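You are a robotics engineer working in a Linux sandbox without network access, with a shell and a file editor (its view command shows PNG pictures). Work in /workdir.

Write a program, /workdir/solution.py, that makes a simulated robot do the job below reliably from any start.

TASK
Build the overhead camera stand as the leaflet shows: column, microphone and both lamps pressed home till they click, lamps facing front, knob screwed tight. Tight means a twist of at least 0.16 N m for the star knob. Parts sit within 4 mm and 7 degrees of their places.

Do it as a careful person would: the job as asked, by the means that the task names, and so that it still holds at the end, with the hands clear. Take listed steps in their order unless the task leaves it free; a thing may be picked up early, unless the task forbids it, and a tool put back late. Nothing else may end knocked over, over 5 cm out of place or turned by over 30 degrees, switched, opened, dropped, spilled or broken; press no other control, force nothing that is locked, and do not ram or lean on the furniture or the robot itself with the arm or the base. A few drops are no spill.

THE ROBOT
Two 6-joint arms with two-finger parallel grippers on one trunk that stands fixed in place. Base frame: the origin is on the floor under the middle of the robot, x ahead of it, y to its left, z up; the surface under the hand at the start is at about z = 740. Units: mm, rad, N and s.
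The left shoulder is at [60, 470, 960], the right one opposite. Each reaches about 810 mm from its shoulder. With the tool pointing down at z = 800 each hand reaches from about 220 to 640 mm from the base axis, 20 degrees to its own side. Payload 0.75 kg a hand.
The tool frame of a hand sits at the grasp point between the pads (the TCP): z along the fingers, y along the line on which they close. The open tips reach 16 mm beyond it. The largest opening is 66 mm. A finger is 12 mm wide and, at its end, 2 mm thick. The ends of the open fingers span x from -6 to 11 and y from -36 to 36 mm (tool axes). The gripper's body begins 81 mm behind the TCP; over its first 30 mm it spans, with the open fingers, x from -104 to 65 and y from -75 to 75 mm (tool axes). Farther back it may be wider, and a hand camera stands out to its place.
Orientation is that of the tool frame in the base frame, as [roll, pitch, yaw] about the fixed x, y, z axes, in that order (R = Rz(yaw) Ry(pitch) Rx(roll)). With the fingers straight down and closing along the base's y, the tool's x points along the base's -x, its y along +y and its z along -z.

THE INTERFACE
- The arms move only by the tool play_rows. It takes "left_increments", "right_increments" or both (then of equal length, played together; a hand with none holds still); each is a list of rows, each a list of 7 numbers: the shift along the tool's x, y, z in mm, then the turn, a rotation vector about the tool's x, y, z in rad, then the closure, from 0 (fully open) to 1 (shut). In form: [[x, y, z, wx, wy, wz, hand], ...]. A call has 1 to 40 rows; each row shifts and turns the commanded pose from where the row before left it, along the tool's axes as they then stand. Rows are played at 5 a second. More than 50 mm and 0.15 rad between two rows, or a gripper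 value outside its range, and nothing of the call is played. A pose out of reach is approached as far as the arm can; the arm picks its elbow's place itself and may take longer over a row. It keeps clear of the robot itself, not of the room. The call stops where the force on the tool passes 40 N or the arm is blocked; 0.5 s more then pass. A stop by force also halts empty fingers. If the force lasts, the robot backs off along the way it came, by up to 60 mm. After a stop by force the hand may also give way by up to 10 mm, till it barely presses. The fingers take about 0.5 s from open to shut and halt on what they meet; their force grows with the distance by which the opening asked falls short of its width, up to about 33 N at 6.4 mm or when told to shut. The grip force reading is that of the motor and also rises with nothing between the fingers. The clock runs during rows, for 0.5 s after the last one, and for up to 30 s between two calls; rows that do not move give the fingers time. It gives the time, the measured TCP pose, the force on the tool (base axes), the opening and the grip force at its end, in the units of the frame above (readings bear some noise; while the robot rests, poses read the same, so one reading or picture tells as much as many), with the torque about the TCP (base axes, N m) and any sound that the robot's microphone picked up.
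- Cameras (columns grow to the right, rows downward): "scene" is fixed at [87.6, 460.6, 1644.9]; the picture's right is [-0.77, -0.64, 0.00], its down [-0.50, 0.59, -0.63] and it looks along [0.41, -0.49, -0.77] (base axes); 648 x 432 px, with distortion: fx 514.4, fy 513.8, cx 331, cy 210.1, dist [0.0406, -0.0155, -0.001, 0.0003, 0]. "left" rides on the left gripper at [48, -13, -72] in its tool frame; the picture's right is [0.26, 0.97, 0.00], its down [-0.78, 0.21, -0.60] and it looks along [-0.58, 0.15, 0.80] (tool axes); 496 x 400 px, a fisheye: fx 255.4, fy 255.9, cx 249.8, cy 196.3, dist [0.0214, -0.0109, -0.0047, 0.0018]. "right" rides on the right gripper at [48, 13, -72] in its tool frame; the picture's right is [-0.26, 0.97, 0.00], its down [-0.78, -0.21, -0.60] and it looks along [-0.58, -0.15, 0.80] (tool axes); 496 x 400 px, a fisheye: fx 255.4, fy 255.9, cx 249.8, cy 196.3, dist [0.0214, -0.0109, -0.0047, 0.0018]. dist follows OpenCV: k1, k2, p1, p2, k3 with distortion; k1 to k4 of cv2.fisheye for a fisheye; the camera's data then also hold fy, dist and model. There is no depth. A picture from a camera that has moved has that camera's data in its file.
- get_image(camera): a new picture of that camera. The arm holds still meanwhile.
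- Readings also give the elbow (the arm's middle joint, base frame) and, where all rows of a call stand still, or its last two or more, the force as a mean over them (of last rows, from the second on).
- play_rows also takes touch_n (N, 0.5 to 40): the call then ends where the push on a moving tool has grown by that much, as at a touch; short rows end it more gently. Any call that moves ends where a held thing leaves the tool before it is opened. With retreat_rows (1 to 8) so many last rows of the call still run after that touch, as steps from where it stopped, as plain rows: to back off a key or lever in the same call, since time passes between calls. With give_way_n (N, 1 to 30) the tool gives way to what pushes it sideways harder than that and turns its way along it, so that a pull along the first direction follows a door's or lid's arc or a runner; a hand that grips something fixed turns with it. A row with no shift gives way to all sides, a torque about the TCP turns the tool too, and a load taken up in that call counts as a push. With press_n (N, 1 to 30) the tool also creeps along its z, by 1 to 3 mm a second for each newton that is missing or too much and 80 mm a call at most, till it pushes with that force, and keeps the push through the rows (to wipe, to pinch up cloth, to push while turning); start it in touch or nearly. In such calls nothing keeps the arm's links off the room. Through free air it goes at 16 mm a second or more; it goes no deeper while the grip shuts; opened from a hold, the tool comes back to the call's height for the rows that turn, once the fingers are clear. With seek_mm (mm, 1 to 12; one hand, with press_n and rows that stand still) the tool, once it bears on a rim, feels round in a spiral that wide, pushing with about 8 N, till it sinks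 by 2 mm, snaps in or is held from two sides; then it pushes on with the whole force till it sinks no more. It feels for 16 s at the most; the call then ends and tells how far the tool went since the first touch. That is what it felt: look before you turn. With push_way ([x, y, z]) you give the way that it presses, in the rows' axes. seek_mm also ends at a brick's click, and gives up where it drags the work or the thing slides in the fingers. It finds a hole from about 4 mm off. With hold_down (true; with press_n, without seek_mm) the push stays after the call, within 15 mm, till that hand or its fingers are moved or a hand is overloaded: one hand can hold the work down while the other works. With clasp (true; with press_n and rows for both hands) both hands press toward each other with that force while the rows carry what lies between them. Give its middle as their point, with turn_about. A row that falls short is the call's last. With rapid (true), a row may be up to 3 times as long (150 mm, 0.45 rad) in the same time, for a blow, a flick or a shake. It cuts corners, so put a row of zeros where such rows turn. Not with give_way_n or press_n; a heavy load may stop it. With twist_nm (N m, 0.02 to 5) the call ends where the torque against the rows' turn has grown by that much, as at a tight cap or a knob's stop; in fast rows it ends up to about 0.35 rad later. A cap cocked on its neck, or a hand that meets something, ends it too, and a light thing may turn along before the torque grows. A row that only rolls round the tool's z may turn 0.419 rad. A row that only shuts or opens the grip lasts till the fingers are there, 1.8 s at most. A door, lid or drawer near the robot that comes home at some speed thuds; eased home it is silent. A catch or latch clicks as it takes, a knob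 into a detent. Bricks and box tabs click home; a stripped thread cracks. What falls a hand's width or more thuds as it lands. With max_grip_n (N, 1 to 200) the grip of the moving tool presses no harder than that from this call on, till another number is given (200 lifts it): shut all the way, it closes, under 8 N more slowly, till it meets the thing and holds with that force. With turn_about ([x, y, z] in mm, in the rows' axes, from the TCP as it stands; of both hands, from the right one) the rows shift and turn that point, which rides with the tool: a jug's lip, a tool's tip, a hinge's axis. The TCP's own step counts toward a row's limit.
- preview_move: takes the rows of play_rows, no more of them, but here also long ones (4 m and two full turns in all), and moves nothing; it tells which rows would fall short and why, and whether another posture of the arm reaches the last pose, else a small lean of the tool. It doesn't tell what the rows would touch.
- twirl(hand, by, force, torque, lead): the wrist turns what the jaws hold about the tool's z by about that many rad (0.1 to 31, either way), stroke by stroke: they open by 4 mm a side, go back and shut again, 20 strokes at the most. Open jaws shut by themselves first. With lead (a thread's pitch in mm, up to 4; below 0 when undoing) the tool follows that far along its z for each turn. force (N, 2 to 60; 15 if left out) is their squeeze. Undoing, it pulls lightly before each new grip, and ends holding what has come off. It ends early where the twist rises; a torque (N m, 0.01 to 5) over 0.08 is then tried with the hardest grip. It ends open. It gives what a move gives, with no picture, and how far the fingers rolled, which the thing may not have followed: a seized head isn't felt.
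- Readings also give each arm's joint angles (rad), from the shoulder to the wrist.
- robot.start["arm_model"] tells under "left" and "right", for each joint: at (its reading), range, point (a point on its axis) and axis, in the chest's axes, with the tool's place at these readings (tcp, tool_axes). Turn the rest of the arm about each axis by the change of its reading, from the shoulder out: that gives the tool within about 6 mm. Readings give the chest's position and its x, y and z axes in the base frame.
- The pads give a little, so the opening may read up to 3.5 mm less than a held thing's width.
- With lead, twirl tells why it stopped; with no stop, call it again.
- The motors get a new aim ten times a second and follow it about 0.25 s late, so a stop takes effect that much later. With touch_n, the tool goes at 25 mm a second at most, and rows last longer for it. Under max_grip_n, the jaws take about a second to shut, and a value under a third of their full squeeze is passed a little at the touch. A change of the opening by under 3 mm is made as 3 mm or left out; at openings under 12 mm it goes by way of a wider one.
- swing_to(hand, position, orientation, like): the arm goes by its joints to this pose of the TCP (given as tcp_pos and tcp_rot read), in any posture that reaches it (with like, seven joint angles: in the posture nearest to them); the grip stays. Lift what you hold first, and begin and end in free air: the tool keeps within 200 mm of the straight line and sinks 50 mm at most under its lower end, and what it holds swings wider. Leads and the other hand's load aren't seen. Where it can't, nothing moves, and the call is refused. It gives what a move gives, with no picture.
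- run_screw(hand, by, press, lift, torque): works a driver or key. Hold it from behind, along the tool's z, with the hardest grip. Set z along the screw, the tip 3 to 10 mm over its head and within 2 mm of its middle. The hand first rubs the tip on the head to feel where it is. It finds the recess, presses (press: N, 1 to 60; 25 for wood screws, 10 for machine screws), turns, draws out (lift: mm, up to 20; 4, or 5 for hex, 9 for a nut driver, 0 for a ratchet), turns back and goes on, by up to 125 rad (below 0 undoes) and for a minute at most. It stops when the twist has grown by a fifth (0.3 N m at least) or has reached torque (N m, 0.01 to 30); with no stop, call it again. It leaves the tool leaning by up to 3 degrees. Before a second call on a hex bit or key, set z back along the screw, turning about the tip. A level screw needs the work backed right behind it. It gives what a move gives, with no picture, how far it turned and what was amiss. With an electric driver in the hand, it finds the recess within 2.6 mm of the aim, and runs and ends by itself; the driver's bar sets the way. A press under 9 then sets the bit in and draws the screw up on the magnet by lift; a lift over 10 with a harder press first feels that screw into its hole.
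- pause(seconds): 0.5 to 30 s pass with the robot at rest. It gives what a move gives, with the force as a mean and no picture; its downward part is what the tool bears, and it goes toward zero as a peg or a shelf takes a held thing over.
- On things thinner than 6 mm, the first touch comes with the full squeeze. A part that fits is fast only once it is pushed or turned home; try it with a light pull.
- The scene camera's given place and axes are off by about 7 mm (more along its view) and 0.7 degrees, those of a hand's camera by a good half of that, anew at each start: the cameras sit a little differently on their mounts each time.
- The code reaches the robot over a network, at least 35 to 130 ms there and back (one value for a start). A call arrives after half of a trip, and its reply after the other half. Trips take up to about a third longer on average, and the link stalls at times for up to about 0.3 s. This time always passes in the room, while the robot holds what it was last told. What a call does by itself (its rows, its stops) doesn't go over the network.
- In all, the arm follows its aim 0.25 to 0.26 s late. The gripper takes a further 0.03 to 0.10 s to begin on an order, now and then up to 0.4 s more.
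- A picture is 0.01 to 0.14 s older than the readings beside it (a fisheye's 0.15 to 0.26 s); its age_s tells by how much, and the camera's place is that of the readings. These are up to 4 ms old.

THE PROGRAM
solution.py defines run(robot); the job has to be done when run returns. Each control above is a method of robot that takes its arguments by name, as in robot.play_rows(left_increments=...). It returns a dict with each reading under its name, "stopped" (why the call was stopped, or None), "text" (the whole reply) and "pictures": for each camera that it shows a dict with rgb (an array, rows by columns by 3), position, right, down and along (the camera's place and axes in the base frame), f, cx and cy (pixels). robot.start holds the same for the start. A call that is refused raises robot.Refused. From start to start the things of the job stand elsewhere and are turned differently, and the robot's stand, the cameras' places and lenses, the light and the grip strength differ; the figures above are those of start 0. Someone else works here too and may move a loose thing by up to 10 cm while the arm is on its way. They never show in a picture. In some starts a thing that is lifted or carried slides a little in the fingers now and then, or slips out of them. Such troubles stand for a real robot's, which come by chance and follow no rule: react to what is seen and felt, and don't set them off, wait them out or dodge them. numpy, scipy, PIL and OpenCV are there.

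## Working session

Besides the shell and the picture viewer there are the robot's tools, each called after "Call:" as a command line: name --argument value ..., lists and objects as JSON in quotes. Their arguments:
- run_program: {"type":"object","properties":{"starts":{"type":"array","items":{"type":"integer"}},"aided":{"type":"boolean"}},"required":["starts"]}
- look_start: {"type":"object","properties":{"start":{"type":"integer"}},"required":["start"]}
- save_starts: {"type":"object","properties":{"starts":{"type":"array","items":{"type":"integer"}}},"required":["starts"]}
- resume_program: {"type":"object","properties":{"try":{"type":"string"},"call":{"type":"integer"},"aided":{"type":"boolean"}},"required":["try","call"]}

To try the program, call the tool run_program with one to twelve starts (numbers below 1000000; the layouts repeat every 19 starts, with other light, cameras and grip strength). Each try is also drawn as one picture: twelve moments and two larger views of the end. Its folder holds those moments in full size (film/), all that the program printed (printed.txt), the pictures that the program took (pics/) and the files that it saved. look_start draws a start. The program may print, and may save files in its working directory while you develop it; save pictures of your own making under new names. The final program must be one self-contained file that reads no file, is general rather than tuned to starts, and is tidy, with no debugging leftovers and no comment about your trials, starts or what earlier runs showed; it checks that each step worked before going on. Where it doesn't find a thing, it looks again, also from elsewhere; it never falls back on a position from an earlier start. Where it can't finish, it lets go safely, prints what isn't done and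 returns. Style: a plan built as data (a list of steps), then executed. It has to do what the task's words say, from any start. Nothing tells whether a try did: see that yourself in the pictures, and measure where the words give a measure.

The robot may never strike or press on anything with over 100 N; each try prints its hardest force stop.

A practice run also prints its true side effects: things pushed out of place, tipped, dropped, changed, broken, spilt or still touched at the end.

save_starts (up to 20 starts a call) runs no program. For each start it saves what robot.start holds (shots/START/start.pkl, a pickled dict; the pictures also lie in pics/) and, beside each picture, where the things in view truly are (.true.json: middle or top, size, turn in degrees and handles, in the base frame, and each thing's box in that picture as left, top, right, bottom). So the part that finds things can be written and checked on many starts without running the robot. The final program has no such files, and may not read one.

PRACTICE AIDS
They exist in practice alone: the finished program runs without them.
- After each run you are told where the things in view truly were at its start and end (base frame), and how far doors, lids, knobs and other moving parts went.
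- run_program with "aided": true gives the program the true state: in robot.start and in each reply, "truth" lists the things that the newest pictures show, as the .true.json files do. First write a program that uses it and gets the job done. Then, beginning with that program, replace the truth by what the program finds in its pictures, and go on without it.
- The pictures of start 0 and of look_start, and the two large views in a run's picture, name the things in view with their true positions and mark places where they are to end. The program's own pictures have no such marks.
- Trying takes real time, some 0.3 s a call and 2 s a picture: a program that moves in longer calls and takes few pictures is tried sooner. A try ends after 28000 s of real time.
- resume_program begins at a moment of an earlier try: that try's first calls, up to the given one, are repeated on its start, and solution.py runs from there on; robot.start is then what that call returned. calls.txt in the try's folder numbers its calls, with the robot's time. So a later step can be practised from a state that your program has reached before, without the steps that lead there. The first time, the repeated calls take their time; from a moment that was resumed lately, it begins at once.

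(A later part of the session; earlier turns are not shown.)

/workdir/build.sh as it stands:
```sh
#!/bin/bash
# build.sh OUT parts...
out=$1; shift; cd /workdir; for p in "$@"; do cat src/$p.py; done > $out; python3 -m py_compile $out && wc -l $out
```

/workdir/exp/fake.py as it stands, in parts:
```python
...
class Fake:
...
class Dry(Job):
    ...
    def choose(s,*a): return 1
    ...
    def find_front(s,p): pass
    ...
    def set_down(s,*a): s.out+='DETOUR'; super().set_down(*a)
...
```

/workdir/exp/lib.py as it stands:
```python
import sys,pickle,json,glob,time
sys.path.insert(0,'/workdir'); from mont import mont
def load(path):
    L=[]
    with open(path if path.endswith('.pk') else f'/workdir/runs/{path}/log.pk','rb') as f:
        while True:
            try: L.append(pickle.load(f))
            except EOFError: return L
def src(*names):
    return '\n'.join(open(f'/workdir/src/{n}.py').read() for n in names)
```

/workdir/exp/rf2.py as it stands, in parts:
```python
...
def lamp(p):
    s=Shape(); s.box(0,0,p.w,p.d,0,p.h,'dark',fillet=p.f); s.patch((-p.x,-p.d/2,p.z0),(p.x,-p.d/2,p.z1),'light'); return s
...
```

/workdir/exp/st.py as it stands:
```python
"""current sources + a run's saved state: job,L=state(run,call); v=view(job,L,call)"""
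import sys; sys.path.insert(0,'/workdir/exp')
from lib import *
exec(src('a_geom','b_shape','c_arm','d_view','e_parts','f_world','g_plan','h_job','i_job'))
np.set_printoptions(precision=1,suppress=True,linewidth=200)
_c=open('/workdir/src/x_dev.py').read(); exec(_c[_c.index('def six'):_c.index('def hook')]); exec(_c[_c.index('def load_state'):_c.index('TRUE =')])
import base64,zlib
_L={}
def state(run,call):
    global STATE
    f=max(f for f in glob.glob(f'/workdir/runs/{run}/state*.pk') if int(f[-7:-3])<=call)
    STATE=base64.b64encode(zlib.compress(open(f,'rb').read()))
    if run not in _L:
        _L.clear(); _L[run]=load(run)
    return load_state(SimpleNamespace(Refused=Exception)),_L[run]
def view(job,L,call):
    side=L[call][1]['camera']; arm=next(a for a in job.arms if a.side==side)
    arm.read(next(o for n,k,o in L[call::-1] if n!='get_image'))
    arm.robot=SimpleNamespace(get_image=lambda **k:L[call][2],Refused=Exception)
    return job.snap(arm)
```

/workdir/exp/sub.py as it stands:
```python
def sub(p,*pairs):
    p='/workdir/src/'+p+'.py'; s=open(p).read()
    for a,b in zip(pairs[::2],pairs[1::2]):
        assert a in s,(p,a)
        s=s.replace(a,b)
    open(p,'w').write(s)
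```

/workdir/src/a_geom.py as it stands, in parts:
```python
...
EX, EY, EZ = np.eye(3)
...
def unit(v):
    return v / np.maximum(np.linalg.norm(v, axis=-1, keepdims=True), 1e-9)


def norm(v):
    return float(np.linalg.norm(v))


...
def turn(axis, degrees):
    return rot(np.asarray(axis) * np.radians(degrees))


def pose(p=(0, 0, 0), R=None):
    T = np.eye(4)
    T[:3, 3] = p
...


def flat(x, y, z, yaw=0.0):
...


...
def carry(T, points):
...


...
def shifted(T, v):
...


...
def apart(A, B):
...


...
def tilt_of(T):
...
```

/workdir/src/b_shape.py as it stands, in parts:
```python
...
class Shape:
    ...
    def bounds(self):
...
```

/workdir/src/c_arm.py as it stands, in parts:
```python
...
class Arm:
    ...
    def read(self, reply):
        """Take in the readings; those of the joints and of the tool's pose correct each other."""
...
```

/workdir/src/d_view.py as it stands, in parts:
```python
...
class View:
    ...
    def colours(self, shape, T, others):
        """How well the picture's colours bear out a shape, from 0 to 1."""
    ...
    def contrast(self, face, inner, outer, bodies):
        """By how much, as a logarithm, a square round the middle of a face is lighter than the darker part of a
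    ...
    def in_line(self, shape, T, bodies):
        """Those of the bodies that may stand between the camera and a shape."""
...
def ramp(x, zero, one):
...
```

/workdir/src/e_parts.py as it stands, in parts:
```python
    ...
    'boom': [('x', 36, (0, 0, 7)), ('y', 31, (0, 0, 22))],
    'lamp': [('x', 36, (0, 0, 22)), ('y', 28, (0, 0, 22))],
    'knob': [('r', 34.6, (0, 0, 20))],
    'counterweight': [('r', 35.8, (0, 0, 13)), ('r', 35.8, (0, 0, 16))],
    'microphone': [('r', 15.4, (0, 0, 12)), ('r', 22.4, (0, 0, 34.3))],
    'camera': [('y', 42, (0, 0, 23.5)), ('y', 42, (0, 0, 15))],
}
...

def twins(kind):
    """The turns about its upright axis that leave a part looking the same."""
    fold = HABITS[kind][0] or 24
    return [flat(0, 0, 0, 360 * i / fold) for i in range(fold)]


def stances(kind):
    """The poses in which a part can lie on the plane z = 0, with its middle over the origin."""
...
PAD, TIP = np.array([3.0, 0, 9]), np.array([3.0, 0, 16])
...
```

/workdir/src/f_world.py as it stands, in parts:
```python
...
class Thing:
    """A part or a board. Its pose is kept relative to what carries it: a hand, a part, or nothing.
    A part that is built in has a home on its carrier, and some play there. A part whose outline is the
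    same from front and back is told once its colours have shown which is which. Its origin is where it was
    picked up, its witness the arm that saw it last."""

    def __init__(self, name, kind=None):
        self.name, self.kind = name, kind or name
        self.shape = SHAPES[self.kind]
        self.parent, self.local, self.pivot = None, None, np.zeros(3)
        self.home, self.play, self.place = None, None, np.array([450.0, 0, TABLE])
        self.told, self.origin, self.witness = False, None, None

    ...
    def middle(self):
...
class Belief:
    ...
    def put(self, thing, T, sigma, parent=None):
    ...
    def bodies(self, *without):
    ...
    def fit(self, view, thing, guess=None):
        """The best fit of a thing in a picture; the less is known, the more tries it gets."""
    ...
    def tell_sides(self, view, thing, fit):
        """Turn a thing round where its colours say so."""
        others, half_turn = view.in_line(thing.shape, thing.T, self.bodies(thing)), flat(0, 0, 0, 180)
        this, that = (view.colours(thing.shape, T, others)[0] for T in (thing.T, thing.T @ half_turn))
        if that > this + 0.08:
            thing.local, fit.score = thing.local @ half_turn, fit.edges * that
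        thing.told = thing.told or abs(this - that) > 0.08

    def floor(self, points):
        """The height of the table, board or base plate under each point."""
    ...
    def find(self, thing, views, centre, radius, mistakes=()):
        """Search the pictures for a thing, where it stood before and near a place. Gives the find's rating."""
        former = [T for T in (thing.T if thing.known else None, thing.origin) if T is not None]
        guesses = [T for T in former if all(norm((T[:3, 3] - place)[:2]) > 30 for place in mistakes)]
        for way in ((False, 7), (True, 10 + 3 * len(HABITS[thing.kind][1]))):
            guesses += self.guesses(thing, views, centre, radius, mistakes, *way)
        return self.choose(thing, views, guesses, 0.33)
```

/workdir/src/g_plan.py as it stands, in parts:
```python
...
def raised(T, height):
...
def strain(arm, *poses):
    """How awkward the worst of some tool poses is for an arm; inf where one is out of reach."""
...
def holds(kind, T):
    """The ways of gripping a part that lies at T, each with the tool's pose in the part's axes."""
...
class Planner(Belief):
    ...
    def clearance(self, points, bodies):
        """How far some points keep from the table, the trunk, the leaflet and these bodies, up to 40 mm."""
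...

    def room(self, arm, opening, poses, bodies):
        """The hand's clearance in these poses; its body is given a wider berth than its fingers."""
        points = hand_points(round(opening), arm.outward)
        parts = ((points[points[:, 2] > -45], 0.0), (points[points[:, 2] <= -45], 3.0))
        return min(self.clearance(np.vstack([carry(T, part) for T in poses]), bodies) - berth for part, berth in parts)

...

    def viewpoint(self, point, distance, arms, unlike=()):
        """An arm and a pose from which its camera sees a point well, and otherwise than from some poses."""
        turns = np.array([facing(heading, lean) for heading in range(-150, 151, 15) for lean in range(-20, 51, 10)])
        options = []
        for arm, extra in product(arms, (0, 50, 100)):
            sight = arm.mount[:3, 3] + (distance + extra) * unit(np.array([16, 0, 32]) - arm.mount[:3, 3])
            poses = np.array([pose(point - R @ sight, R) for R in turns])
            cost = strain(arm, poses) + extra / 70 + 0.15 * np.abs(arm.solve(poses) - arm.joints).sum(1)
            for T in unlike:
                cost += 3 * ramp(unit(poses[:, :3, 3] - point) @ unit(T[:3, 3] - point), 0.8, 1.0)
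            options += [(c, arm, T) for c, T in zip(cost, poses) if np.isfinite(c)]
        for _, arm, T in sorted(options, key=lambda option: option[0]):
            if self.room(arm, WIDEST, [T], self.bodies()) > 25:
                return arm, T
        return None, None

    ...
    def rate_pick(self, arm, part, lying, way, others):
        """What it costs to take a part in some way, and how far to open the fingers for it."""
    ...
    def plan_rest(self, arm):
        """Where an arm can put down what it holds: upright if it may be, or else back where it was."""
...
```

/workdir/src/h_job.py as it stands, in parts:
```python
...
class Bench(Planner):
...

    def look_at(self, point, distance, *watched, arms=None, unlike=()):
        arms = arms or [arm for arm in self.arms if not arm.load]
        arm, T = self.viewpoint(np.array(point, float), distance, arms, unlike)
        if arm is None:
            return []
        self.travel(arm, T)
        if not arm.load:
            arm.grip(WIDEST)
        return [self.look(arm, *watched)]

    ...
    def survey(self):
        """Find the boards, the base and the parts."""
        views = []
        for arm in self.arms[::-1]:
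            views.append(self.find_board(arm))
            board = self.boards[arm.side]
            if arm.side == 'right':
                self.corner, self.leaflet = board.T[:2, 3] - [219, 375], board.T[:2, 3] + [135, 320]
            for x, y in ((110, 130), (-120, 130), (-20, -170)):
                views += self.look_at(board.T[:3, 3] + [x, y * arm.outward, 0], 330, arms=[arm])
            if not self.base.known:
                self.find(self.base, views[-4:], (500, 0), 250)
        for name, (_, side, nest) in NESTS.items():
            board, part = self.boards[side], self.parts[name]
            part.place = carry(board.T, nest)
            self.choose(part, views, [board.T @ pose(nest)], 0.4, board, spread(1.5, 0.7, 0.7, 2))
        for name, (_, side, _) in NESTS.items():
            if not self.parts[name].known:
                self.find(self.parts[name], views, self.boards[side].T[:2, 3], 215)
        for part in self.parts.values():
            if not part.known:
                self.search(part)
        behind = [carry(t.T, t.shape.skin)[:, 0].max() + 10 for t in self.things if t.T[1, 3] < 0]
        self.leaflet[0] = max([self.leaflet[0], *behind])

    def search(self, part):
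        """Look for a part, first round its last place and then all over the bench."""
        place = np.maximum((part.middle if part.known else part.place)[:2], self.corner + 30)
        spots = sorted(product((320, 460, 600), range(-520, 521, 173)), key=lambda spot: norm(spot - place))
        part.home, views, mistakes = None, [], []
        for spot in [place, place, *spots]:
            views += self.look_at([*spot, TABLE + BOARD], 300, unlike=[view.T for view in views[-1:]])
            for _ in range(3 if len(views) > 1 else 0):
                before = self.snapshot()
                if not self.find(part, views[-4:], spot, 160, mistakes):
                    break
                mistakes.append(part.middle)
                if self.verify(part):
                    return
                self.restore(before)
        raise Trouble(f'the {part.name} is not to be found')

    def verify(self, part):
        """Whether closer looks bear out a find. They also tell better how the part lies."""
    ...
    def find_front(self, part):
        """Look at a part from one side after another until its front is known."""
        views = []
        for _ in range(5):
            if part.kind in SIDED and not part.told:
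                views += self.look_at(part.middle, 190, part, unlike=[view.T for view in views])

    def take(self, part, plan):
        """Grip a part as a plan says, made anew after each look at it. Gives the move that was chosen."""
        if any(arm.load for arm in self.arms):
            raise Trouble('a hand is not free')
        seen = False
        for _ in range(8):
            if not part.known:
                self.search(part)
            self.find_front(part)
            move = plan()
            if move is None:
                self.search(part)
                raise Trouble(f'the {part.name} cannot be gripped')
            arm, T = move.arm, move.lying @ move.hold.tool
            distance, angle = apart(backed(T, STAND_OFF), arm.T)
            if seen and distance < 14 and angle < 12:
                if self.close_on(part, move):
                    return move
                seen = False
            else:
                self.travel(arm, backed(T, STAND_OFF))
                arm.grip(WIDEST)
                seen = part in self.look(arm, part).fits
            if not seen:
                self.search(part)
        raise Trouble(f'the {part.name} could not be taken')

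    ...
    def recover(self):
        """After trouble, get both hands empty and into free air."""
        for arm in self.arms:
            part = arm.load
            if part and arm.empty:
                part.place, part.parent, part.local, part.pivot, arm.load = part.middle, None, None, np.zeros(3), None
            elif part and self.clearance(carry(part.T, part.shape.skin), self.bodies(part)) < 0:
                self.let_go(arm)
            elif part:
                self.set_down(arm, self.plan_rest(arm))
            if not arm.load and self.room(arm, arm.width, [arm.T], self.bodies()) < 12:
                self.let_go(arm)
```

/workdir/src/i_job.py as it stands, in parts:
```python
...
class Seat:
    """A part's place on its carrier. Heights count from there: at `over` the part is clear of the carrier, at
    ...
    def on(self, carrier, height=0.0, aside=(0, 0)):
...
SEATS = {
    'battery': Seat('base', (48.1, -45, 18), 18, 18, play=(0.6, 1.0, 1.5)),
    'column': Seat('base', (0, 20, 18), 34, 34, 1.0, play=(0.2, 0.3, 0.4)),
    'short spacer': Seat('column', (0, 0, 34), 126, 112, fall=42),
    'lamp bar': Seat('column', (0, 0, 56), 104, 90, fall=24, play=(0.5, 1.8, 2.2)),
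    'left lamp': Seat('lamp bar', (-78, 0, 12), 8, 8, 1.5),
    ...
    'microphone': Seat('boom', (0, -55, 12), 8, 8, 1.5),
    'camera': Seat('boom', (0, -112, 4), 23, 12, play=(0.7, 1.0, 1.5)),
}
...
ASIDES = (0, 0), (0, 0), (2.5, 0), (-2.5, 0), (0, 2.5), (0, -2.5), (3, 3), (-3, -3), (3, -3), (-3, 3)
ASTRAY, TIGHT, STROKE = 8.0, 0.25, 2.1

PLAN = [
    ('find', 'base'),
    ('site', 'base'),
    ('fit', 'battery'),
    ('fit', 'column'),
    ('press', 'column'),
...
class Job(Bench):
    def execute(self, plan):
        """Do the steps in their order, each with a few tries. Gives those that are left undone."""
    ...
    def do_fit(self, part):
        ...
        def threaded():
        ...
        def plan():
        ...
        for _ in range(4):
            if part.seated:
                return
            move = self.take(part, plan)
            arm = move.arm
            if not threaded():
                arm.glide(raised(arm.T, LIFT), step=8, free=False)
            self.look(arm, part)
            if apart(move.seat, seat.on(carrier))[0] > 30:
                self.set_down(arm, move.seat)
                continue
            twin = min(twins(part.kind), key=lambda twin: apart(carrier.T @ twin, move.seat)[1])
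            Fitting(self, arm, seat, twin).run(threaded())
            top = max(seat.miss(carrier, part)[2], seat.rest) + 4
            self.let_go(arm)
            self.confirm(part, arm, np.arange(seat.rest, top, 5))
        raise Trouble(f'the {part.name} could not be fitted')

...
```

```bash
cd /workdir/exp; cat > /tmp/e.py <<'E'
from sub import sub
sub('e_parts',
"""    'lamp': [('x', 36, (0, 0, 22)), ('y', 28, (0, 0, 22))],
    'knob': [('r', 34.6, (0, 0, 20))],""",
"""    'lamp': [('x', 36, (0, 0, 18)), ('y', 28, (0, 0, 18)), ('x', 36, (0, 0, 24))],
    'knob': [('r', 34.6, (0, 0, 17)), ('r', 34.6, (0, 0, 20))],""",
"""    'camera': [('y', 42, (0, 0, 23.5)), ('y', 42, (0, 0, 15))],""",
"""    'camera': [('y', 42, (0, 0, 18.5)), ('y', 42, (0, 0, 23.5)), ('y', 42, (0, 0, 14))],""",
"""

def twins(kind):""",
"""
# A lamp's outline is the same from front and back, and on each of its four ends.
HALF_TURN = flat(0, 0, 0, 180)
LAMP_ENDS = [pose(18 * EZ, turn(EY, 90 * i)) @ pose(-18 * EZ) for i in range(4)]
LAMP_FRONT, LAMP_FOOT = pose((0, -14, 18), turn(EX, 90)), pose(R=turn(EX, 180))


def twins(kind):""")
sub('f_world',
'''    A part that is built in has a home on its carrier, and some play there. A part whose outline is the
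    same from front and back is told once its colours have shown which is which. Its origin is where it was
    picked up, its witness the arm that saw it last."""''',
'''    A part that is built in has a home on its carrier, and some play there. A part whose outline is the
    same from front and back is told once its looks have shown which is which; it is tumbled while it may be
    lying on any end. Its origin is where it was picked up, its witness the arm that saw it last."""''',
"self.told, self.origin, self.witness = False, None, None","self.told, self.tumbled, self.origin, self.witness = False, False, None, None",
'''        """Turn a thing round where its colours say so."""
        others, half_turn = view.in_line(thing.shape, thing.T, self.bodies(thing)), flat(0, 0, 0, 180)
        this, that = (view.colours(thing.shape, T, others)[0] for T in (thing.T, thing.T @ half_turn))
        if that > this + 0.08:
            thing.local, fit.score = thing.local @ half_turn, fit.edges * that
        thing.told = thing.told or abs(this - that) > 0.08
''','''        """Turn a thing round where its looks say so: a lamp by its light panel, the camera by its colours."""
        others, ways = view.in_line(thing.shape, thing.T, self.bodies(thing)), (fit.T, fit.T @ HALF_TURN)
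        ratings = colours = [view.colours(thing.shape, T, others)[0] for T in ways]
        if thing.kind == 'lamp':
            panels = np.array([view.contrast(T @ LAMP_FRONT, 10, (16.3, 16.3), others) for T in ways])
            near = norm(thing.middle - view.T[:3, 3]) < 250
            ratings = 1.0 * (panels > 0.5) - near * (panels < 0.15)
        if ratings[1] > ratings[0] + 0.08:
            thing.local, fit.score = thing.local @ HALF_TURN, fit.edges * colours[1]
        thing.told = thing.told or abs(ratings[1] - ratings[0]) > 0.08
''',
"""        return self.choose(thing, views, guesses, 0.33)""",
"""        thing.tumbled = thing.kind == 'lamp'
        return self.choose(thing, views, guesses, 0.33)""")
sub('g_plan',
'''    def viewpoint(self, point, distance, arms, unlike=()):
        """An arm and a pose from which its camera sees a point well, and otherwise than from some poses."""''',
'''    def viewpoint(self, point, distance, arms, unlike=(), side=None):
        """An arm and a pose from which its camera sees a point well: otherwise than from some poses, or from a side."""''',
"""            options += [(c, arm, T) for c, T in zip(cost, poses) if np.isfinite(c)]
        for _, arm, T in sorted(options, key=lambda option: option[0]):""",
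"""            if side is not None:
                cost += 6 * ramp(unit(poses[:, :3, 3] - point) @ side, 0.6, -0.2)
            options += [(c, arm, T) for c, T in zip(cost, poses) if np.isfinite(c)]
        for _, arm, T in sorted(options, key=lambda option: option[0]):""",
'''    def room(self, arm, opening, poses, bodies):''',
'''    def bound_leaflet(self):
        """The leaflet doesn't stand where things lie."""
        for shape, T in self.bodies():
            x, y, _ = carry(T, shape.skin).T
            over = np.array([x.max() - self.leaflet[0], self.leaflet[1] - y.min()]) + 12
            if over.min() > 0:
                self.leaflet = self.leaflet + over * ([1, 0] if over[0] < 2 * over[1] else [0, -1])

    def room(self, arm, opening, poses, bodies):''')
sub('h_job',
"""    def look_at(self, point, distance, *watched, arms=None, unlike=()):""","""    def look_at(self, point, distance, *watched, arms=None, **whence):""",
"self.viewpoint(np.array(point, float), distance, arms, unlike)","self.viewpoint(np.array(point, float), distance, arms, **whence)",
"""        behind = [carry(t.T, t.shape.skin)[:, 0].max() + 10 for t in self.things if t.T[1, 3] < 0]
        self.leaflet[0] = max([self.leaflet[0], *behind])
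""","""        self.bound_leaflet()
""",
"""                if self.verify(part):
                    return
""","""                if self.verify(part):
                    return self.bound_leaflet()
""",
'''                views += self.look_at(part.middle, 190, part, unlike=[view.T for view in views])

    def take(''','''                views += self.look_at(part.middle, 190, part, unlike=[view.T for view in views])

    def find_foot(self, lamp):
        """Look at a lamp's ends in turn for the hole in its foot. Where none shows, it is underneath."""
        faces = [lamp.T @ end @ LAMP_FOOT for end in LAMP_ENDS]
        signs, views = np.array([0.1 * (face[2, 2] < -0.7) for face in faces]), []
        for i in [*range(4)] * 2:
            if signs[i] == 0 and signs.max() < 0.2:
                unlike = [view.T for view in views]
                for view in self.look_at(lamp.middle, 170, lamp, unlike=unlike, side=faces[i][:3, 2]):
                    pits = np.array([view.contrast(face, 2.5, (11, 9), self.bodies(lamp)) for face in faces])
                    signs, views = signs - np.nan_to_num(pits + 0.3), views + [view]
        down = faces[signs.argmax()][:3, 2]
        lamp.local = lamp.local @ min(LAMP_ENDS, key=lambda end: (lamp.T @ end)[:3, 2] @ down)
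        lamp.tumbled = False

    def take(''',
"""            self.find_front(part)
            move = plan()""","""            if part.tumbled:
                self.find_foot(part)
            self.find_front(part)
            move = plan()""",
"""            elif part:
                self.set_down(arm, self.plan_rest(arm))""","""            elif part:
                self.set_down(arm, self.plan_rest(arm))
                part.tumbled = part.kind == 'lamp'""")
sub('i_job',
"""    'camera': Seat('boom', (0, -112, 4), 23, 12, play=(0.7, 1.0, 1.5)),""","""    'camera': Seat('boom', (0, -112, 4), 23, 12, fall=6, play=(0.7, 1.0, 1.5)),""",
"""            if apart(move.seat, seat.on(carrier))[0] > 30:
                self.set_down(arm, move.seat)
                continue
""","""            slid = norm(carry(part.local, part.pivot) - PAD) > SLID and not threaded()
            if slid or apart(move.seat, seat.on(carrier))[0] > 30:
                self.set_down(arm, part.origin if slid else move.seat)
                continue
""",
"ASTRAY, TIGHT, STROKE = 8.0, 0.25, 2.1","ASTRAY, SLID, TIGHT, STROKE = 8.0, 10.0, 0.25, 2.1")
E
PYTHONPATH=$PYTHONPATH:. python3 /tmp/e.py; cat fake.py | head -120; grep -n "told\|STATE\|def save_state" -n ../src/x_dev.py
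```

```text
from lib import *
exec(src('a_geom','b_shape','c_arm','d_view','e_parts','f_world','g_plan','h_job','i_job'))
np.set_printoptions(precision=1,suppress=True,linewidth=200)
KIND={'camera stand base':'base','battery pack':'battery','camera boom':'boom','small camera':'camera','square column':'column','little lamp':'lamp','star knob':'knob','boom parts board':'right','column parts board':'left','short spacer':0,'long spacer':0,'lamp bar':0,'counterweight':0,'microphone':0}
def layout(s):
    D={}
    L=[t for f in glob.glob(f'/workdir/shots/{s}/**/*.true.json',recursive=True) for j in [json.load(open(f))] for t in (j if isinstance(j,list) else j.get('things',j.get('truth')))]
    for r in glob.glob('/workdir/runs/008_*'):
        if int(r.split('start')[-1])%19==s and s in(1,10): L+=[t for n,k,o in load(r+'/log.pk') for t in o.get('truth',[])]
    for t in L:
        if t['name'] in KIND: D[KIND[t['name']] or t['name']]=t
    return D
class Fake:
    class Refused(Exception): pass
    def __init__(s,n):
        s.start=pickle.load(open(f'/workdir/shots/{n}/start.pkl','rb')); s.r=dict(s.start); s.rows=s.calls=0; s.w=0; s.rolls=0
        s.arms={a:Arm(s,a) for a in('left','right')}; s.T={a:s.arms[a].T for a in s.arms}
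    def play_rows(s,**k):
        s.calls+=1; s.r['stopped']=None
        if 'twist_nm' in k and s.rolls>=8: k={a:(b[:2] if 'incr' in a else b) for a,b in k.items()}
        for a,arm in s.arms.items():
            for r in k.get(a+'_increments',[]):
                assert norm(r[:3])<=50 and (norm(r[3:6])<=0.15 or norm(r[:5])==0 and abs(r[5])<0.419),r
                s.rows+=1; s.T[a]=s.T[a]@pose(r[:3],rot(r[3:6])); s.r[a+'_grip_width']=max(66*(1-r[6]),s.w)
            s.r[a+'_tcp_pos']=s.T[a][:3,3]; s.r[a+'_tcp_rot']=Rotation.from_matrix(s.T[a][:3,:3]).as_euler('xyz')
            s.r[a+'_joint angles']=np.insert(arm.solve(s.T[a])*np.where([1,0,0,1,0,1],-arm.outward,1),2,0)
        if 'twist_nm' in k:
            s.rolls+=1
            if s.rolls>8: s.r['stopped']='torque'
        s.r['heard']='snap' if s.pressing else ''; json.dumps(k); return s.r
    pressing=False
    def swing_to(s,**k): json.dumps(k); return dict(s.r,stopped=None)
    def twirl(s,**k): return dict(s.r,stopped='twist')
Arm.lead=lambda s,q,sense:np.zeros(6)
Arm.give=lambda s,f:np.zeros(6)
class Dry(Job):
    def survey(s):
        D=layout(s.n)
        if 'left' not in D: D['left']=dict(centre=[D['right']['centre'][0]+30,D['right']['centre'][1]+520,0],yaw=-90)
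        for k,b in s.boards.items(): s.put(b,flat(*D[k]['centre'][:2],740,D[k]['yaw']),np.ones(6))
        s.put(s.base,flat(*D['base']['centre'][:2],740,D['base']['yaw']),np.ones(6))
        for n,(kind,side,nest) in NESTS.items():
            T=s.boards[side].T@pose(nest); t=D.get(kind); p=s.parts[n]
            if t and kind in('battery','knob','counterweight','short spacer','long spacer','microphone'):
                R=turn(EZ,t['yaw'] if not 30<t['tilt']<50 else 0)@turn(EX,t['tilt']); T=pose(t['centre']-R@p.shape.bounds.mean(0),R)
                if t['tilt']>5: T=shifted(T,EZ*(s.floor(np.array([t['centre']],float))[0]-carry(T,p.shape.skin)[:,2].min()))
            s.put(p,T,np.ones(6))
        s.corner=s.boards['right'].T[:2,3]-[219,375]; s.leaflet=max([s.boards['right'].T[0,3]+135]+[carry(t.T,t.shape.skin)[:,0].max()+10 for t in s.things if t.T[1,3]<0]),s.boards['right'].T[1,3]+320
        for a in s.arms: s.park(a)
        if s.mod: s.mod(s)
        s.out+=f' {s.base.T[:2,3]}'
    def do_site(s,b): super().do_site(b); s.out+=f'->{s.base.T[:2,3]} c{s.stand_cost(s.base.T[None])[0]:.1f} y{yaw_of(s.base.T):.0f}'
    def do_tighten(s,p): s.robot.w=34; super().do_tighten(p); s.robot.w=0
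    def do_press(s,p): s.robot.pressing=True; super().do_press(p); s.robot.pressing=False
    def look(s,arm,*w): s.looks+=1; return SimpleNamespace(fits={t:1 for t in s.things},belied=False,stand=1,T=arm.T)
    def choose(s,*a): return 1
    def search(s,p): pass
    def find_front(s,p): pass
    def attempt(s,f,*a):
        f(*a); return True
    def way(s,arm,goal):
        path=super().way(arm,goal); pts=hand_points(round(arm.width),arm.outward); B=s.bodies(arm.load)
        if arm.load: pts=np.vstack([pts,carry(arm.load.local,arm.load.shape.skin)])
        c=min(s.clearance(carry(arm.chain(q)[0],pts),B) for q in path)
        if c<4: s.out+=f'<{c:.0f}>'
        return path
    def close_on(s,part,move):
        s.robot.w=move.hold.width; r=super().close_on(part,move)
        P,S=move.lying@move.hold.tool,getattr(move,'seat',move.lying)@move.hold.tool
        sg=lambda T:(180-tilt_of(T))*(-1 if T[2,0]>0 else 1)
        s.out+=f' {part.name[:2]+part.name.split()[-1][:2]*(" " in part.name)}:{move.arm.side[0].upper()}{move.cost:.0f}({sg(P):.0f},{sg(S):.0f})'+(f'w{move.hold.width:.0f}' if part.kind in('microphone','boom','lamp bar') else '')
        return r
    def set_down(s,*a): s.out+='DETOUR'; super().set_down(*a)
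    def let_go(s,*a): super().let_go(*a); s.robot.w=0
_d=Fitting.depth
def depth(f):
    d=_d(f)
    if d>f.seat.rest: f.bench.out+=f'f{d:.0f}'
    return d
Fitting.depth=depth
def dry(n,mod=None,plan=PLAN):
    t0=time.time(); r=Fake(n); j=Dry(r); j.n=n; j.looks=0; j.out=''; j.robot=r; j.mod=mod
    try: j.execute(plan); j.clear_off()
    except Exception as e:
        j.out+=' FAIL '+repr(e)
        if not isinstance(e,Trouble): import traceback; traceback.print_exc()
    print(n,f'{time.time()-t0:.0f}s r{r.rows} c{r.calls} l{j.looks}',j.out,flush=True); return j
if __name__=='__main__':
    for n in map(int,sys.argv[1:]): dry(n)
80:    st = pickle.loads(zlib.decompress(base64.b64decode(STATE)))
186:        if 'STATE' in globals():
```

```bash
cd /workdir/exp; python3 - <<'E'
s=open('fake.py').read()
a=s.index("s.leaflet=max(["); b=s.index("\n",a)
s=s[:a]+"s.leaflet=s.boards['right'].T[:2,3]+[135,320]; s.bound_leaflet()"+s[b:]
s=s.replace("    def find_front(s,p): pass","    def find_front(s,p): pass\n    def find_foot(s,p): p.tumbled=False")
open('fake.py','w').write(s)
E
(OMP_NUM_THREADS=1 timeout 570 python3 fake.py 0 1 2 3 4 5 6 7 8 9 > /tmp/f1.txt 2>&1 & OMP_NUM_THREADS=1 timeout 570 python3 fake.py 10 11 12 13 14 15 16 17 18 > /tmp/f2.txt 2>&1; wait); cat /tmp/f1.txt /tmp/f2.txt | sed -E 's/ r[0-9]+ c[0-9]+ l[0-9]+//; s/ba:[LR][0-9]+\([-0-9,]+\) ?//g'
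```

```text
0 77s  [531. -23.] ->[347.6 -36.8] c0.0 y-87 co:L1(16,16) shsp:L3(16,16)f30 law36f18 lela:L0(0,0) rila:L3(16,16)DETOUR rila:R2(32,32) losp:L1(16,16) bo:R1(0,0)w36 kn:R0(0,0) co:R1(8,8) mi:R0(0,0)w22 ca:R1(0,0)f6
1 76s  [544. -27.] ->[389.  -41.9] c5.2 y-90 co:L1(24,24) shsp:L3(32,32)f6 law36f12 lela:L0(0,0) rila:L5(16,16)DETOUR rila:R5(40,40) losp:L2(32,32) bo:R1(8,8)w36 kn:R0(8,8) co:R2(16,16) mi:R0(0,0)w22 ca:R1(0,0)f6
2 93s  [441. -59.] ->[361.3 -65.6] c0.6 y-90 co:L1(24,24) shsp:L3(32,32)f6 law36 lela:L0(0,0) rila:L1(0,0)DETOUR rila:R1(8,8) losp:L2(32,32) bo:R1(0,0)w36 kn:R0(0,0) co:R1(16,16) mi:R0(0,0)w22 ca:R1(0,0)f6
3 46s  [503.  17.] ->[343.9  29.2] c0.1 y-90 co:L0(0,0) shsp:L2(8,8)f30 law31f12 lela:L0(0,0) rila:L2(16,16) losp:L0(8,8) bo:R1(16,16)w31 kn:R1(16,16) co:R2(24,24) mi:R1(8,8)w22 ca:R1(0,0)f6
4 86s  [510. -80.] ->[351. -63.] c0.3 y-85 co:L1(24,24) shsp:L3(24,24)f24 law36f12 lela:L0(0,0) rila:L2(8,8)DETOUR rila:R1(8,8) losp:L1(24,24) bo:R1(0,0)w36 kn:R0(0,0) co:R2(-24,17) mi:R6(-40,45)w22 ca:R1(0,0)f6
5 42s  [479. -48.] ->[339.3 -28.8] c0.0 y-91 co:L1(16,16) shsp:L3(16,16)f30 law36f18 lela:L0(0,0) rila:L7(56,56) losp:L1(16,16) bo:R1(0,0)w36 kn:R0(0,0) co:R1(8,8) mi:R7(8,-77)w22 ca:R1(0,0)f6
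6 89s  [523. -67.] ->[364.3 -46.5] c0.2 y-90 co:L1(24,24) shsp:L3(24,24)f24 law36f12 lela:L0(0,0) rila:L4(0,0)DETOUR rila:R5(40,40) losp:L1(24,24) bo:R1(0,0)w36 kn:R0(0,0) co:R1(8,8) mi:R6(-24,61)w22 ca:R1(0,0)f6
10 40s  [548. -14.] ->[375.6  57.6] c0.7 y-91 co:L1(16,16) shsp:L4(32,32)f6 law31f12 lela:L0(0,0) rila:L1(16,16) losp:L1(16,16) bo:R2(32,32)w31 kn:R1(24,24) co:R5(-32,58) mi:R6(-24,61)w22 ca:R1(16,16)f6
11 36s  [478.  73.] ->[318.2  67.3] c0.1 y-94 co:L0(0,0) shsp:L2(0,0)f42 law31f12 lela:L0(0,0) rila:L0(0,0) losp:L0(0,0) bo:R1(24,24)w31 kn:R1(16,16) co:R2(-8,30) mi:R1(16,16)w22 ca:R1(8,8)f6
12 52s  [478.  91.] ->[319.4  69.8] c0.2 y-89 co:L0(0,0) shsp:L2(0,0)f42 law31f12 lela:L0(0,0) rila:L0(0,0) losp:L0(0,0) bo:R1(24,24)w31 kn:R1(24,24) co:R3(32,32) mi:R6(-40,45)w22 ca:R1(8,8)f6
13 56s  [467.  69.] ->[307.  69.] c0.1 y-90 co:L0(0,0) shsp:L2(0,0)f42 law31f12 lela:L0(0,0) rila:L0(0,0) losp:L0(0,0) bo:R1(24,24)w31 kn:R1(16,16) co:R3(32,32) mi:R5(-48,37)w22 ca:R1(8,8)f6
14 82s  [550. -35.] ->[390.2 -40.7] c3.9 y-90 co:L1(24,24) shsp:L4(32,32)f6 law36f12 lela:L0(0,0) rila:L3(16,16)DETOUR rila:R3(32,32) losp:L2(32,32) bo:R1(8,8)w36 kn:R0(8,8) co:R1(16,16) mi:R6(-32,53)w22 ca:R1(0,0)f6
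15 89s  [528. -15.] ->[345.3 -35.5] c0.0 y-90 co:L1(16,16) shsp:L3(16,16)f30 law36f18 lela:L0(0,0) rila:L3(8,8)DETOUR rila:R3(32,32) losp:L1(16,16) bo:R1(0,0)w36 kn:R0(0,0) co:R1(8,8) mi:R0(0,0)w22 ca:R1(0,0)f6
16 93s  [ 493. -111.] ->[344.5 -63.5] c0.3 y-90 co:L1(24,24) shsp:L4(32,32)f6 law36f12 lela:L0(0,0) rila:L2(0,0)DETOUR rila:R2(16,16) losp:L1(24,24) bo:R1(0,0)w36 kn:R0(0,0) co:R1(8,8) mi:R6(-40,45)w22 ca:R1(0,0)f6
17 41s  [449.  20.] ->[345.5  28.8] c0.0 y-81 co:L0(0,0) shsp:L2(0,0)f42 law31f12 lela:L0(0,0) rila:L3(24,24) losp:L0(8,8) bo:R1(16,16)w31 kn:R1(16,16) co:R2(24,24) mi:R8(8,-77)w22 ca:R1(0,0)f6
```

```bash
cd /workdir/exp; cat > fake_lamp.py <<'E'
from fake import *
rng=np.random.default_rng(int(sys.argv[1])); name=sys.argv[2]
for k in range(int(sys.argv[3])):
    n=int(rng.choice([0,3,5,9,11,14,16]))
    R=[turn(EY,90),turn(EY,-90),turn(EX,180),turn(EX,90),turn(EX,-90)][k%5]; yaw=rng.uniform(0,360); d=rng.uniform(-45,45,2)
    class D2(Dry):
        def do_fit(s,p):
            if p.name!=name:
                seat=SEATS[p.name]; c=s.parts[seat.carrier]; s.put(p,seat.on(c),seat.play,c); p.home=pose(seat.place); return
            s.out=''
            for _ in range(50):
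                T=pose(R=turn(EZ,yaw)@R); T=shifted(T,np.r_[p.middle[:2]+rng.uniform(-45,45,2),0]-carry(T,p.shape.bounds.mean(0))*[1,1,0])
                P=carry(T,p.shape.skin); T=raised(T,s.floor(P).max()-P[:,2].min())
                if s.clearance(carry(T,p.shape.skin)+[0,0,3],s.bodies(p))>2.5: break
            s.put(p,T,np.ones(6)); s.out+=f'k{k%5} yaw{yaw:.0f} {p.middle}'; super().do_fit(p)
        def do_press(s,p): pass
        def do_tighten(s,p): pass
    t0=time.time(); r=Fake(n); j=D2(r); j.n=n; j.looks=0; j.out=''; j.robot=r; j.mod=None
    try: j.execute(PLAN[:PLAN.index(('fit',name))+1])
    except Trouble as e: j.out+=' FAIL '+repr(e)
    print(n,f'{time.time()-t0:.0f}s',j.out,flush=True)
E
(OMP_NUM_THREADS=1 timeout 570 python3 fake_lamp.py 1 'left lamp' 10 > /tmp/f1.txt 2>&1 & OMP_NUM_THREADS=1 timeout 570 python3 fake_lamp.py 2 'right lamp' 10 > /tmp/f2.txt 2>&1; wait); cat /tmp/f1.txt /tmp/f2.txt
```

```text
9 10s k0 yaw342 [337.9 265.8 775.9]<-3> lela:L5(-32,58)
9 32s k1 yaw298 [312.3 295.5 775.9]<-3> lela:L7(-40,50)DETOUR lela:L1(0,0)
14 25s k2 yaw119 [480.4 275.7 776.1] FAIL Trouble('the left lamp cannot be gripped')
9 30s k3 yaw145 [377.4 252.9 772.1]<-3> lela:L5(48,-42)DETOUR lela:L0(-0,-0)
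9 10s k4 yaw353 [358.5 252.6 772. ]<-3> lela:L5(-48,42)
9 9s k0 yaw58 [320.3 283.8 775.9]<-3> lela:L4(-48,42)
9 39s k1 yaw221 [357.4 269.  775.9]<-3> lela:L5(48,-42)DETOUR lela:L1(0,-0)
14 52s k2 yaw22 [492.9 287.  776.1]<3> lela:L10(48,-42)DETOUR lela:L5(-40,50)
5 33s k3 yaw183 [358.1 310.1 772.1] lela:L5(48,-42)DETOUR lela:L0(-0,0)
14 8s k4 yaw246 [511.8 280.8 772. ]<3> lela:L6(-16,74)
14 34s k0 yaw107 [490.4 239.2 775.9]<3> rila:L7(-40,50)DETOUR rila:R3(32,32)
3 16s k1 yaw68 [404.1 240.6 775.9] FAIL Trouble('the right lamp cannot be gripped')
3 20s k2 yaw156 [401.9 277.1 776.1] FAIL Trouble('the right lamp cannot be gripped')
3 24s k3 yaw246 [376.1 236.  772.1]<-0> rila:L9(-40,50)DETOUR rila:R2(16,16)
11 8s k4 yaw279 [378.3 333.4 772. ]<-3> rila:L5(-24,66)
16 35s k0 yaw39 [450.8 145.5 775.9]<-3> rila:L8(48,-42)DETOUR rila:R2(16,16)
9 44s k1 yaw232 [377.3 216.4 775.9]<-3> rila:L8(48,-42)DETOUR rila:R3(-16,-16)
14 16s k2 yaw158 [511.1 218.5 776.1] FAIL Trouble('the right lamp cannot be gripped')
0 44s k3 yaw122 [389.3 152.3 772.1]<-3> rila:L7(-40,50)DETOUR rila:R2(24,24)
11 10s k4 yaw253 [411.1 305.7 772. ]<-3> rila:L5(-40,50)
```

```bash
cd /workdir/exp; cat > /tmp/e.py <<'E'
from sub import sub
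sub('g_plan',
'''        """A first move that puts a part down so that a second can take it to its seat, or None."""''',
'''        """A first move that puts a part down so that a second can take it to its seat; failing that, one that
        brings it nearer to upright; or None."""''',
"""                first.cost += second.cost + 0.5 * (tilt_of(rest) > 10) if second else np.inf
""","""                partly = 30 + tilt_of(rest) / 10 if tilt_of(rest) < tilt_of(part.T) - 30 else np.inf
                first.cost += second.cost + 0.5 * (tilt_of(rest) > 10) if second else partly
""")
E
PYTHONPATH=$PYTHONPATH:. python3 /tmp/e.py; (OMP_NUM_THREADS=1 timeout 570 python3 fake_lamp.py 1 'left lamp' 3 > /tmp/f1.txt 2>&1; OMP_NUM_THREADS=1 timeout 400 python3 fake_lamp.py 3 'camera' 5 >> /tmp/f1.txt 2>&1 ) & (OMP_NUM_THREADS=1 timeout 570 python3 fake_lamp.py 2 'right lamp' 8 > /tmp/f2.txt 2>&1); wait; cat /tmp/f1.txt /tmp/f2.txt
```

```text
9 12s k0 yaw342 [337.9 265.8 775.9]<-3> lela:L5(-32,58)
9 34s k1 yaw298 [312.3 295.5 775.9]<-3> lela:L7(-40,50)DETOUR lela:L1(0,0)
14 90s k2 yaw119 [480.4 275.7 776.1]<3> lela:L45(-40,50)DETOUR lela:L6(48,-42)DETOUR lela:L0(-0,0)
14 43s k0 yaw85 [ 403.5 -336.   788. ] FAIL Trouble('there is no clear way')
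0 13s k1 yaw172 [ 355.2 -339.8  788. ] FAIL Trouble('there is no clear way')
16 39s k2 yaw155 [ 431.1 -449.4  777.6] FAIL Trouble('there is no clear way')
9 8s k3 yaw233 [ 295.1 -287.4  779. ] FAIL Trouble('the camera cannot be gripped')
16 8s k4 yaw113 [ 387.4 -405.4  779. ] FAIL Trouble('the camera cannot be gripped')
14 38s k0 yaw107 [490.4 239.2 775.9]<3> rila:L7(-40,50)DETOUR rila:R3(32,32)
3 17s k1 yaw68 [404.1 240.6 775.9] FAIL Trouble('the right lamp cannot be gripped')
3 41s k2 yaw156 [401.9 277.1 776.1]<-0> rila:L44(48,-42)DETOUR FAIL Trouble('the right lamp cannot be gripped')
3 26s k3 yaw246 [376.1 236.  772.1]<-0> rila:L9(-40,50)DETOUR rila:R2(16,16)
11 11s k4 yaw279 [378.3 333.4 772. ]<-3> rila:L5(-24,66)
16 41s k0 yaw39 [450.8 145.5 775.9]<-3> rila:L8(48,-42)DETOUR rila:R2(16,16)
9 42s k1 yaw232 [377.3 216.4 775.9]<-3> rila:L8(48,-42)DETOUR rila:R3(-16,-16)
14 59s k2 yaw158 [511.1 218.5 776.1]<3> rila:L44(48,-42)DETOUR rila:L8(-40,50)DETOUR rila:R2(32,32)
```

```bash
cd /workdir/exp; cat > /tmp/e.py <<'E'
from sub import sub
sub('e_parts',"('y', 42, (0, 0, 23.5)), ('y', 42, (0, 0, 14))],","('y', 42, (0, 0, 23.5)), ('y', 42, (0, 0, 14)), ('x', 60, (0, 0, 14))],")
E
PYTHONPATH=$PYTHONPATH:. python3 /tmp/e.py; sed -i 's/^            s.out=..$/            s.out=""/; s/^                seat=SEATS\[p.name\]; c=/                [s.park(a) for a in s.arms if p.name=="battery"]; seat=SEATS[p.name]; c=/' fake_lamp.py; sed -n 62,100p ../src/x_dev.py; sed -n 176,195p ../src/x_dev.py; cat mkstate.py; cat ../dev.sh;  OMP_NUM_THREADS=1 timeout 400 python3 fake_lamp.py 3 'camera' 5
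```

```text
def dump_state(job, start):
    def ref(x):
        if isinstance(x, Arm): return ('@arm', x.side)
        if isinstance(x, Thing): return ('@thing', x.name)
        if type(x) is list: return [ref(y) for y in x]
        return x
    skip = ('robot', 'shape', 'slot', 'things', 'arms', 'parts', 'boards', 'base')
    plain = lambda o: {k: ref(v) for k, v in vars(o).items() if k not in skip}
    start = {k: v for k, v in start.items() if k not in ('text', 'truth')}
    start['text'] = ''
    start['pictures'] = {k: dict(v, rgb=np.zeros((8, 8, 3), np.uint8)) for k, v in start['pictures'].items()}
    return dict(start=start, job=plain(job), arms=[plain(a) for a in job.arms], things=[plain(t) for t in job.things])


def load_state(robot):
    import base64, zlib
    st = pickle.loads(zlib.decompress(base64.b64decode(STATE)))
    job = Job(SimpleNamespace(start=st['start']))
    def deref(x):
        if type(x) is tuple and x and isinstance(x[0], str) and x[0] == '@arm': return next(a for a in job.arms if a.side == x[1])
        if type(x) is tuple and x and isinstance(x[0], str) and x[0] == '@thing': return next(t for t in job.things if t.name == x[1])
        if type(x) is list: return [deref(y) for y in x]
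        return x
    for o, d in [(job, st['job']), *zip(job.arms, st['arms']), *zip(job.things, st['things'])]:
        vars(o).update({k: deref(v) for k, v in d.items()})
    for o in [job, *job.arms]:
        o.robot = robot
    robot.first = st['start']
    return job


TRUE = {'base': 'camera stand base', 'battery': 'battery pack', 'boom': 'camera boom', 'camera': 'small camera', 'column': 'square column', 'lamp': 'little lamp', 'knob': 'star knob'}
CUR = [None]


def truth_of(t):
    return min([x for x in ROBOT.last.get('truth') or [] if x['name'] == TRUE.get(t.kind, t.kind)], key=lambda x: norm(x['centre'] - t.middle), default=None)
hook(Bench, 'survey', after=lambda j, r: note('offsets', *[a.offset * 1000 for a in j.arms], *[gap(a.mount, a.bracket)[:3] for a in j.arms], 'leaflet', j.leaflet))
hook(Job, 'do_site', after=lambda j, r, b: note('base at', six(j.base.T), j.stand_cost(j.base.T[None])))
plain_run = run


def run(robot):
    global ROBOT
    ROBOT = Logged(robot)
    ROBOT.first = robot.start
    try:
        if 'STATE' in globals():
            job = load_state(ROBOT)
            print('undone', job.execute(PLAN[PLAN.index(job.step):][:STEPS]))
            job.clear_off()
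        else:
            plain_run(ROBOT)
        note('END')
    except Exception as e:
        note(traceback.format_exc())
        print('CRASH', CUR[0], repr(e)[:150])
"""mkstate.py RUN CALL -> src/y_state.py (state of the job at that call, for resume_program)"""
import sys,os,base64,zlib; sys.path.insert(0,'/workdir/exp')
from replay import *
run,n=sys.argv[1],int(sys.argv[2])
f=f'/workdir/runs/{run}/state{n:04d}.pk'
if os.path.exists(f): st=pickle.load(open(f,'rb'))
else:
    ns,job,L=replay(run,n)
    ns['ROBOT']=None
    code=open('/workdir/src/x_dev.py').read(); exec(code[code.index('def dump_state'):code.index('def load_state')],ns)
    st=ns['dump_state'](job,L[0][2])
open('/workdir/src/y_state.py','w').write('\nSTATE = '+repr(base64.b64encode(zlib.compress(pickle.dumps(st))).decode())+'\n')
print('state of',run,n,len(pickle.dumps(st)))
#!/bin/bash
cd /workdir; ./build.sh solution.py a_geom b_shape c_arm d_view e_parts f_world g_plan h_job i_job x_dev "$@"; mkdir -p vers; cp solution.py vers/$(printf %03d $((10#$(ls runs | tail -1 | cut -c1-3)+1))).py
14 55s k0 yaw85 [ 403.5 -336.   788. ] ca:R5(56,-34)DETOUR ca:R1(0,-0)f6
0 12s k1 yaw172 [ 355.2 -339.8  788. ] ca:R4(-48,42)f6
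16 89s k2 yaw155 [ 431.1 -449.4  777.6] ca:R11(-40,50)DETOUR ca:L4(-48,42)f6
9 18s k3 yaw233 [ 295.1 -287.4  779. ] FAIL Trouble('the camera cannot be gripped')
16 22s k4 yaw113 [ 387.4 -405.4  779. ] FAIL Trouble('the camera cannot be gripped')
```

```bash
cd /workdir/exp; cat > /tmp/p.py <<'E'
from st import *
job,L=state('017_start54',440)
p=job.parts['camera']
for yaw in (0,60,120,200,290):
    T=flat(400,-400,758,yaw)@stances('camera')[3]; job.put(p,T,np.ones(6))
    W=holds('camera',T); ok=[]
    for w in W:
        e=[job.rate_pick(a,p,T,w,job.bodies(p))[0]+strain(a,T@w.tool) for a in job.arms]
        if min(e)<np.inf: ok.append(round(180-tilt_of(T@w.tool)))
    print(yaw,len(W),ok)
E
PYTHONPATH=$PYTHONPATH:. python3 /tmp/p.py
```

```text
0 34 [56, 48, 40, 32, 24, 16, 8, 0, 8, 16, 24, 32, 40, 48, 56, 48, 40, 32, 24, 16, 8, 0, 8, 16, 24, 32, 40, 48, 56]
60 34 [48, 40, 32, 24, 16, 8, 0, 8, 16, 24, 32, 40, 48, 56, 48, 40, 32, 24, 16, 8, 0, 8, 16, 24, 32, 40, 48]
120 34 [16, 8, 0, 8, 16, 32, 40, 48, 56, 40, 32, 16, 8, 0, 8, 16, 24, 32, 40, 48]
200 34 [56, 48, 40, 32, 24, 16, 8, 0, 8, 16, 24, 32, 40, 48, 56, 56, 48, 40, 32, 24, 16, 8, 0, 8, 16, 24, 32, 40, 48]
290 34 [16, 8, 0, 8, 16, 24, 32, 40, 48, 16, 40]
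```

```bash
cd /workdir/exp; grep -n "STEPS" ../src/*.py | cut -c1-120; python3 mkstate.py 017_start47 243; cat >> ../src/y_state.py <<'E'
STEPS = 1
_load = load_state
def load_state(robot):
    job = _load(robot); job.parts['right lamp'].tumbled = True
    return job
E
cd ..; ./dev.sh y_state; cd exp; cat smoke.py | head -30; OMP_NUM_THREADS=1 timeout 300 python3 smoke.py 017_start47 243 12 2>&1 | tail -20 | cut -c1-200
```

```text
../src/x_dev.py:188:            print('undone', job.execute(PLAN[PLAN.index(job.step):][:STEPS]))
state of 017_start47 243 118959
2500 solution.py
"""smoke.py RUN CALL: run solution.py against a robot that always repeats logged replies (catches crashes early)."""
import sys,os,runpy; sys.path.insert(0,'/workdir/exp')
from lib import *
L=load(sys.argv[1]); n=int(sys.argv[2]); os.makedirs('/workdir/tmp/smoke',exist_ok=True); os.chdir('/workdir/tmp/smoke'); os.system('rm -f *')
class Stop(BaseException): pass
class R:
    class Refused(Exception): pass
    start=L[n][2]; k=0
    def __getattr__(s,name):
        def call(**k):
            R.k+=1
            if R.k>int(sys.argv[3]): raise Stop()
            import json; json.dumps(k)
            return next(o for m,kk,o in L[n::-1] if (m=='get_image')==(name=='get_image') and (name!='get_image' or kk==k))
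        return call
try: runpy.run_path('/workdir/solution.py')['run'](R())
except Stop: pass
os.system('tail -n 4 notes.txt | cut -c1-200')
[9 508s] == park cpu 2
[10 508s] == park cpu 2
[12 508s] TROUBLE the right arm has not arrived 
[12 508s] END
Trouble: right lamp the right arm has not arrived
Trouble: right lamp the right arm has not arrived
Trouble: right lamp the right arm has not arrived
Trouble: right lamp the right arm has not arrived
Trouble: right lamp the right arm has not arrived
undone [('press', 'right lamp')]
Trouble: right lamp the right arm has not arrived
```

Call:
resume_program --try "017_start47" --call 243 --aided true

```text
start 47: the program ran to its end; ended at 1119 s after 263 calls; force stops 0; side effects: none; picture: runs/018_start47/film.png
truly, at the start (base frame, mm): camera stand base middle [443.0, -30.0, 766.0], turned -106.0 degrees; battery pack middle [500.0, -340.0, 781.0], turned -90.0 degrees; short spacer middle [532.0, 185.0, 769.0], turned -81.0 degrees; lamp bar middle [441.0, 241.0, 779.0], turned -81.0 degrees; long spacer middle [520.0, 254.0, 778.0], turned -81.0 degrees; camera boom middle [421.0, -190.0, 781.0], turned -90.0 degrees; counterweight middle [319.0, -412.0, 760.0], turned -55.0 degrees; small camera middle [340.0, -330.0, 766.0], turned -90.0 degrees; square column middle [509.0, 323.0, 824.0], turned -81.0 degrees; little lamp middle [355.0, 272.0, 776.0], turned -81.0 degrees; little lamp middle [370.0, 184.0, 776.0], turned -81.0 degrees; star knob middle [410.0, -270.0, 771.0], turned -90.0 degrees; microphone middle [436.0, -327.0, 768.0], turned -159.0 degrees; boom parts board middle [415.0, -270.0, 753.0], turned -90.0 degrees; leaflet middle [690.0, -227.0, 873.0], turned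 -90.0 degrees; column parts board middle [436.0, 240.0, 753.0], turned -81.0 degrees
truly, at the end (base frame, mm): camera stand base middle [347.0, -15.0, 766.0], turned -94.0 degrees; battery pack middle [299.0, -60.0, 795.0], turned -94.0 degrees; short spacer middle [366.0, -16.0, 803.0], turned -94.0 degrees; lamp bar middle [367.0, -16.0, 827.0], turned -94.0 degrees; long spacer middle [520.0, 254.0, 778.0], turned -81.0 degrees; camera boom middle [421.0, -190.0, 781.0], turned -90.0 degrees; counterweight middle [319.0, -412.0, 760.0], turned -55.0 degrees; small camera middle [340.0, -330.0, 766.0], turned -90.0 degrees; square column middle [367.0, -17.0, 838.0], turned 176.0 degrees; little lamp middle [372.0, 62.0, 844.0], turned -93.0 degrees; little lamp middle [362.0, -94.0, 844.0], turned -96.0 degrees; star knob middle [410.0, -270.0, 771.0], turned -90.0 degrees; microphone middle [436.0, -327.0, 768.0], turned -159.0 degrees; boom parts board middle [415.0, -270.0, 753.0], turned -90.0 degrees; column parts board middle [436.0, 240.0, 753.0], turned -80.0 degrees; blue drape middle [615.0, 563.0, 758.0], its own corners [[581.0, 576.0, 741.0], [516.0, 503.0, 759.0], [674.0, 551.0, 741.0], [635.0, 647.0, 741.0]], 28% lying open
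Trouble: right lamp the right lamp cannot be gripped
Trouble: right lamp the right lamp would not go in
undone []
```

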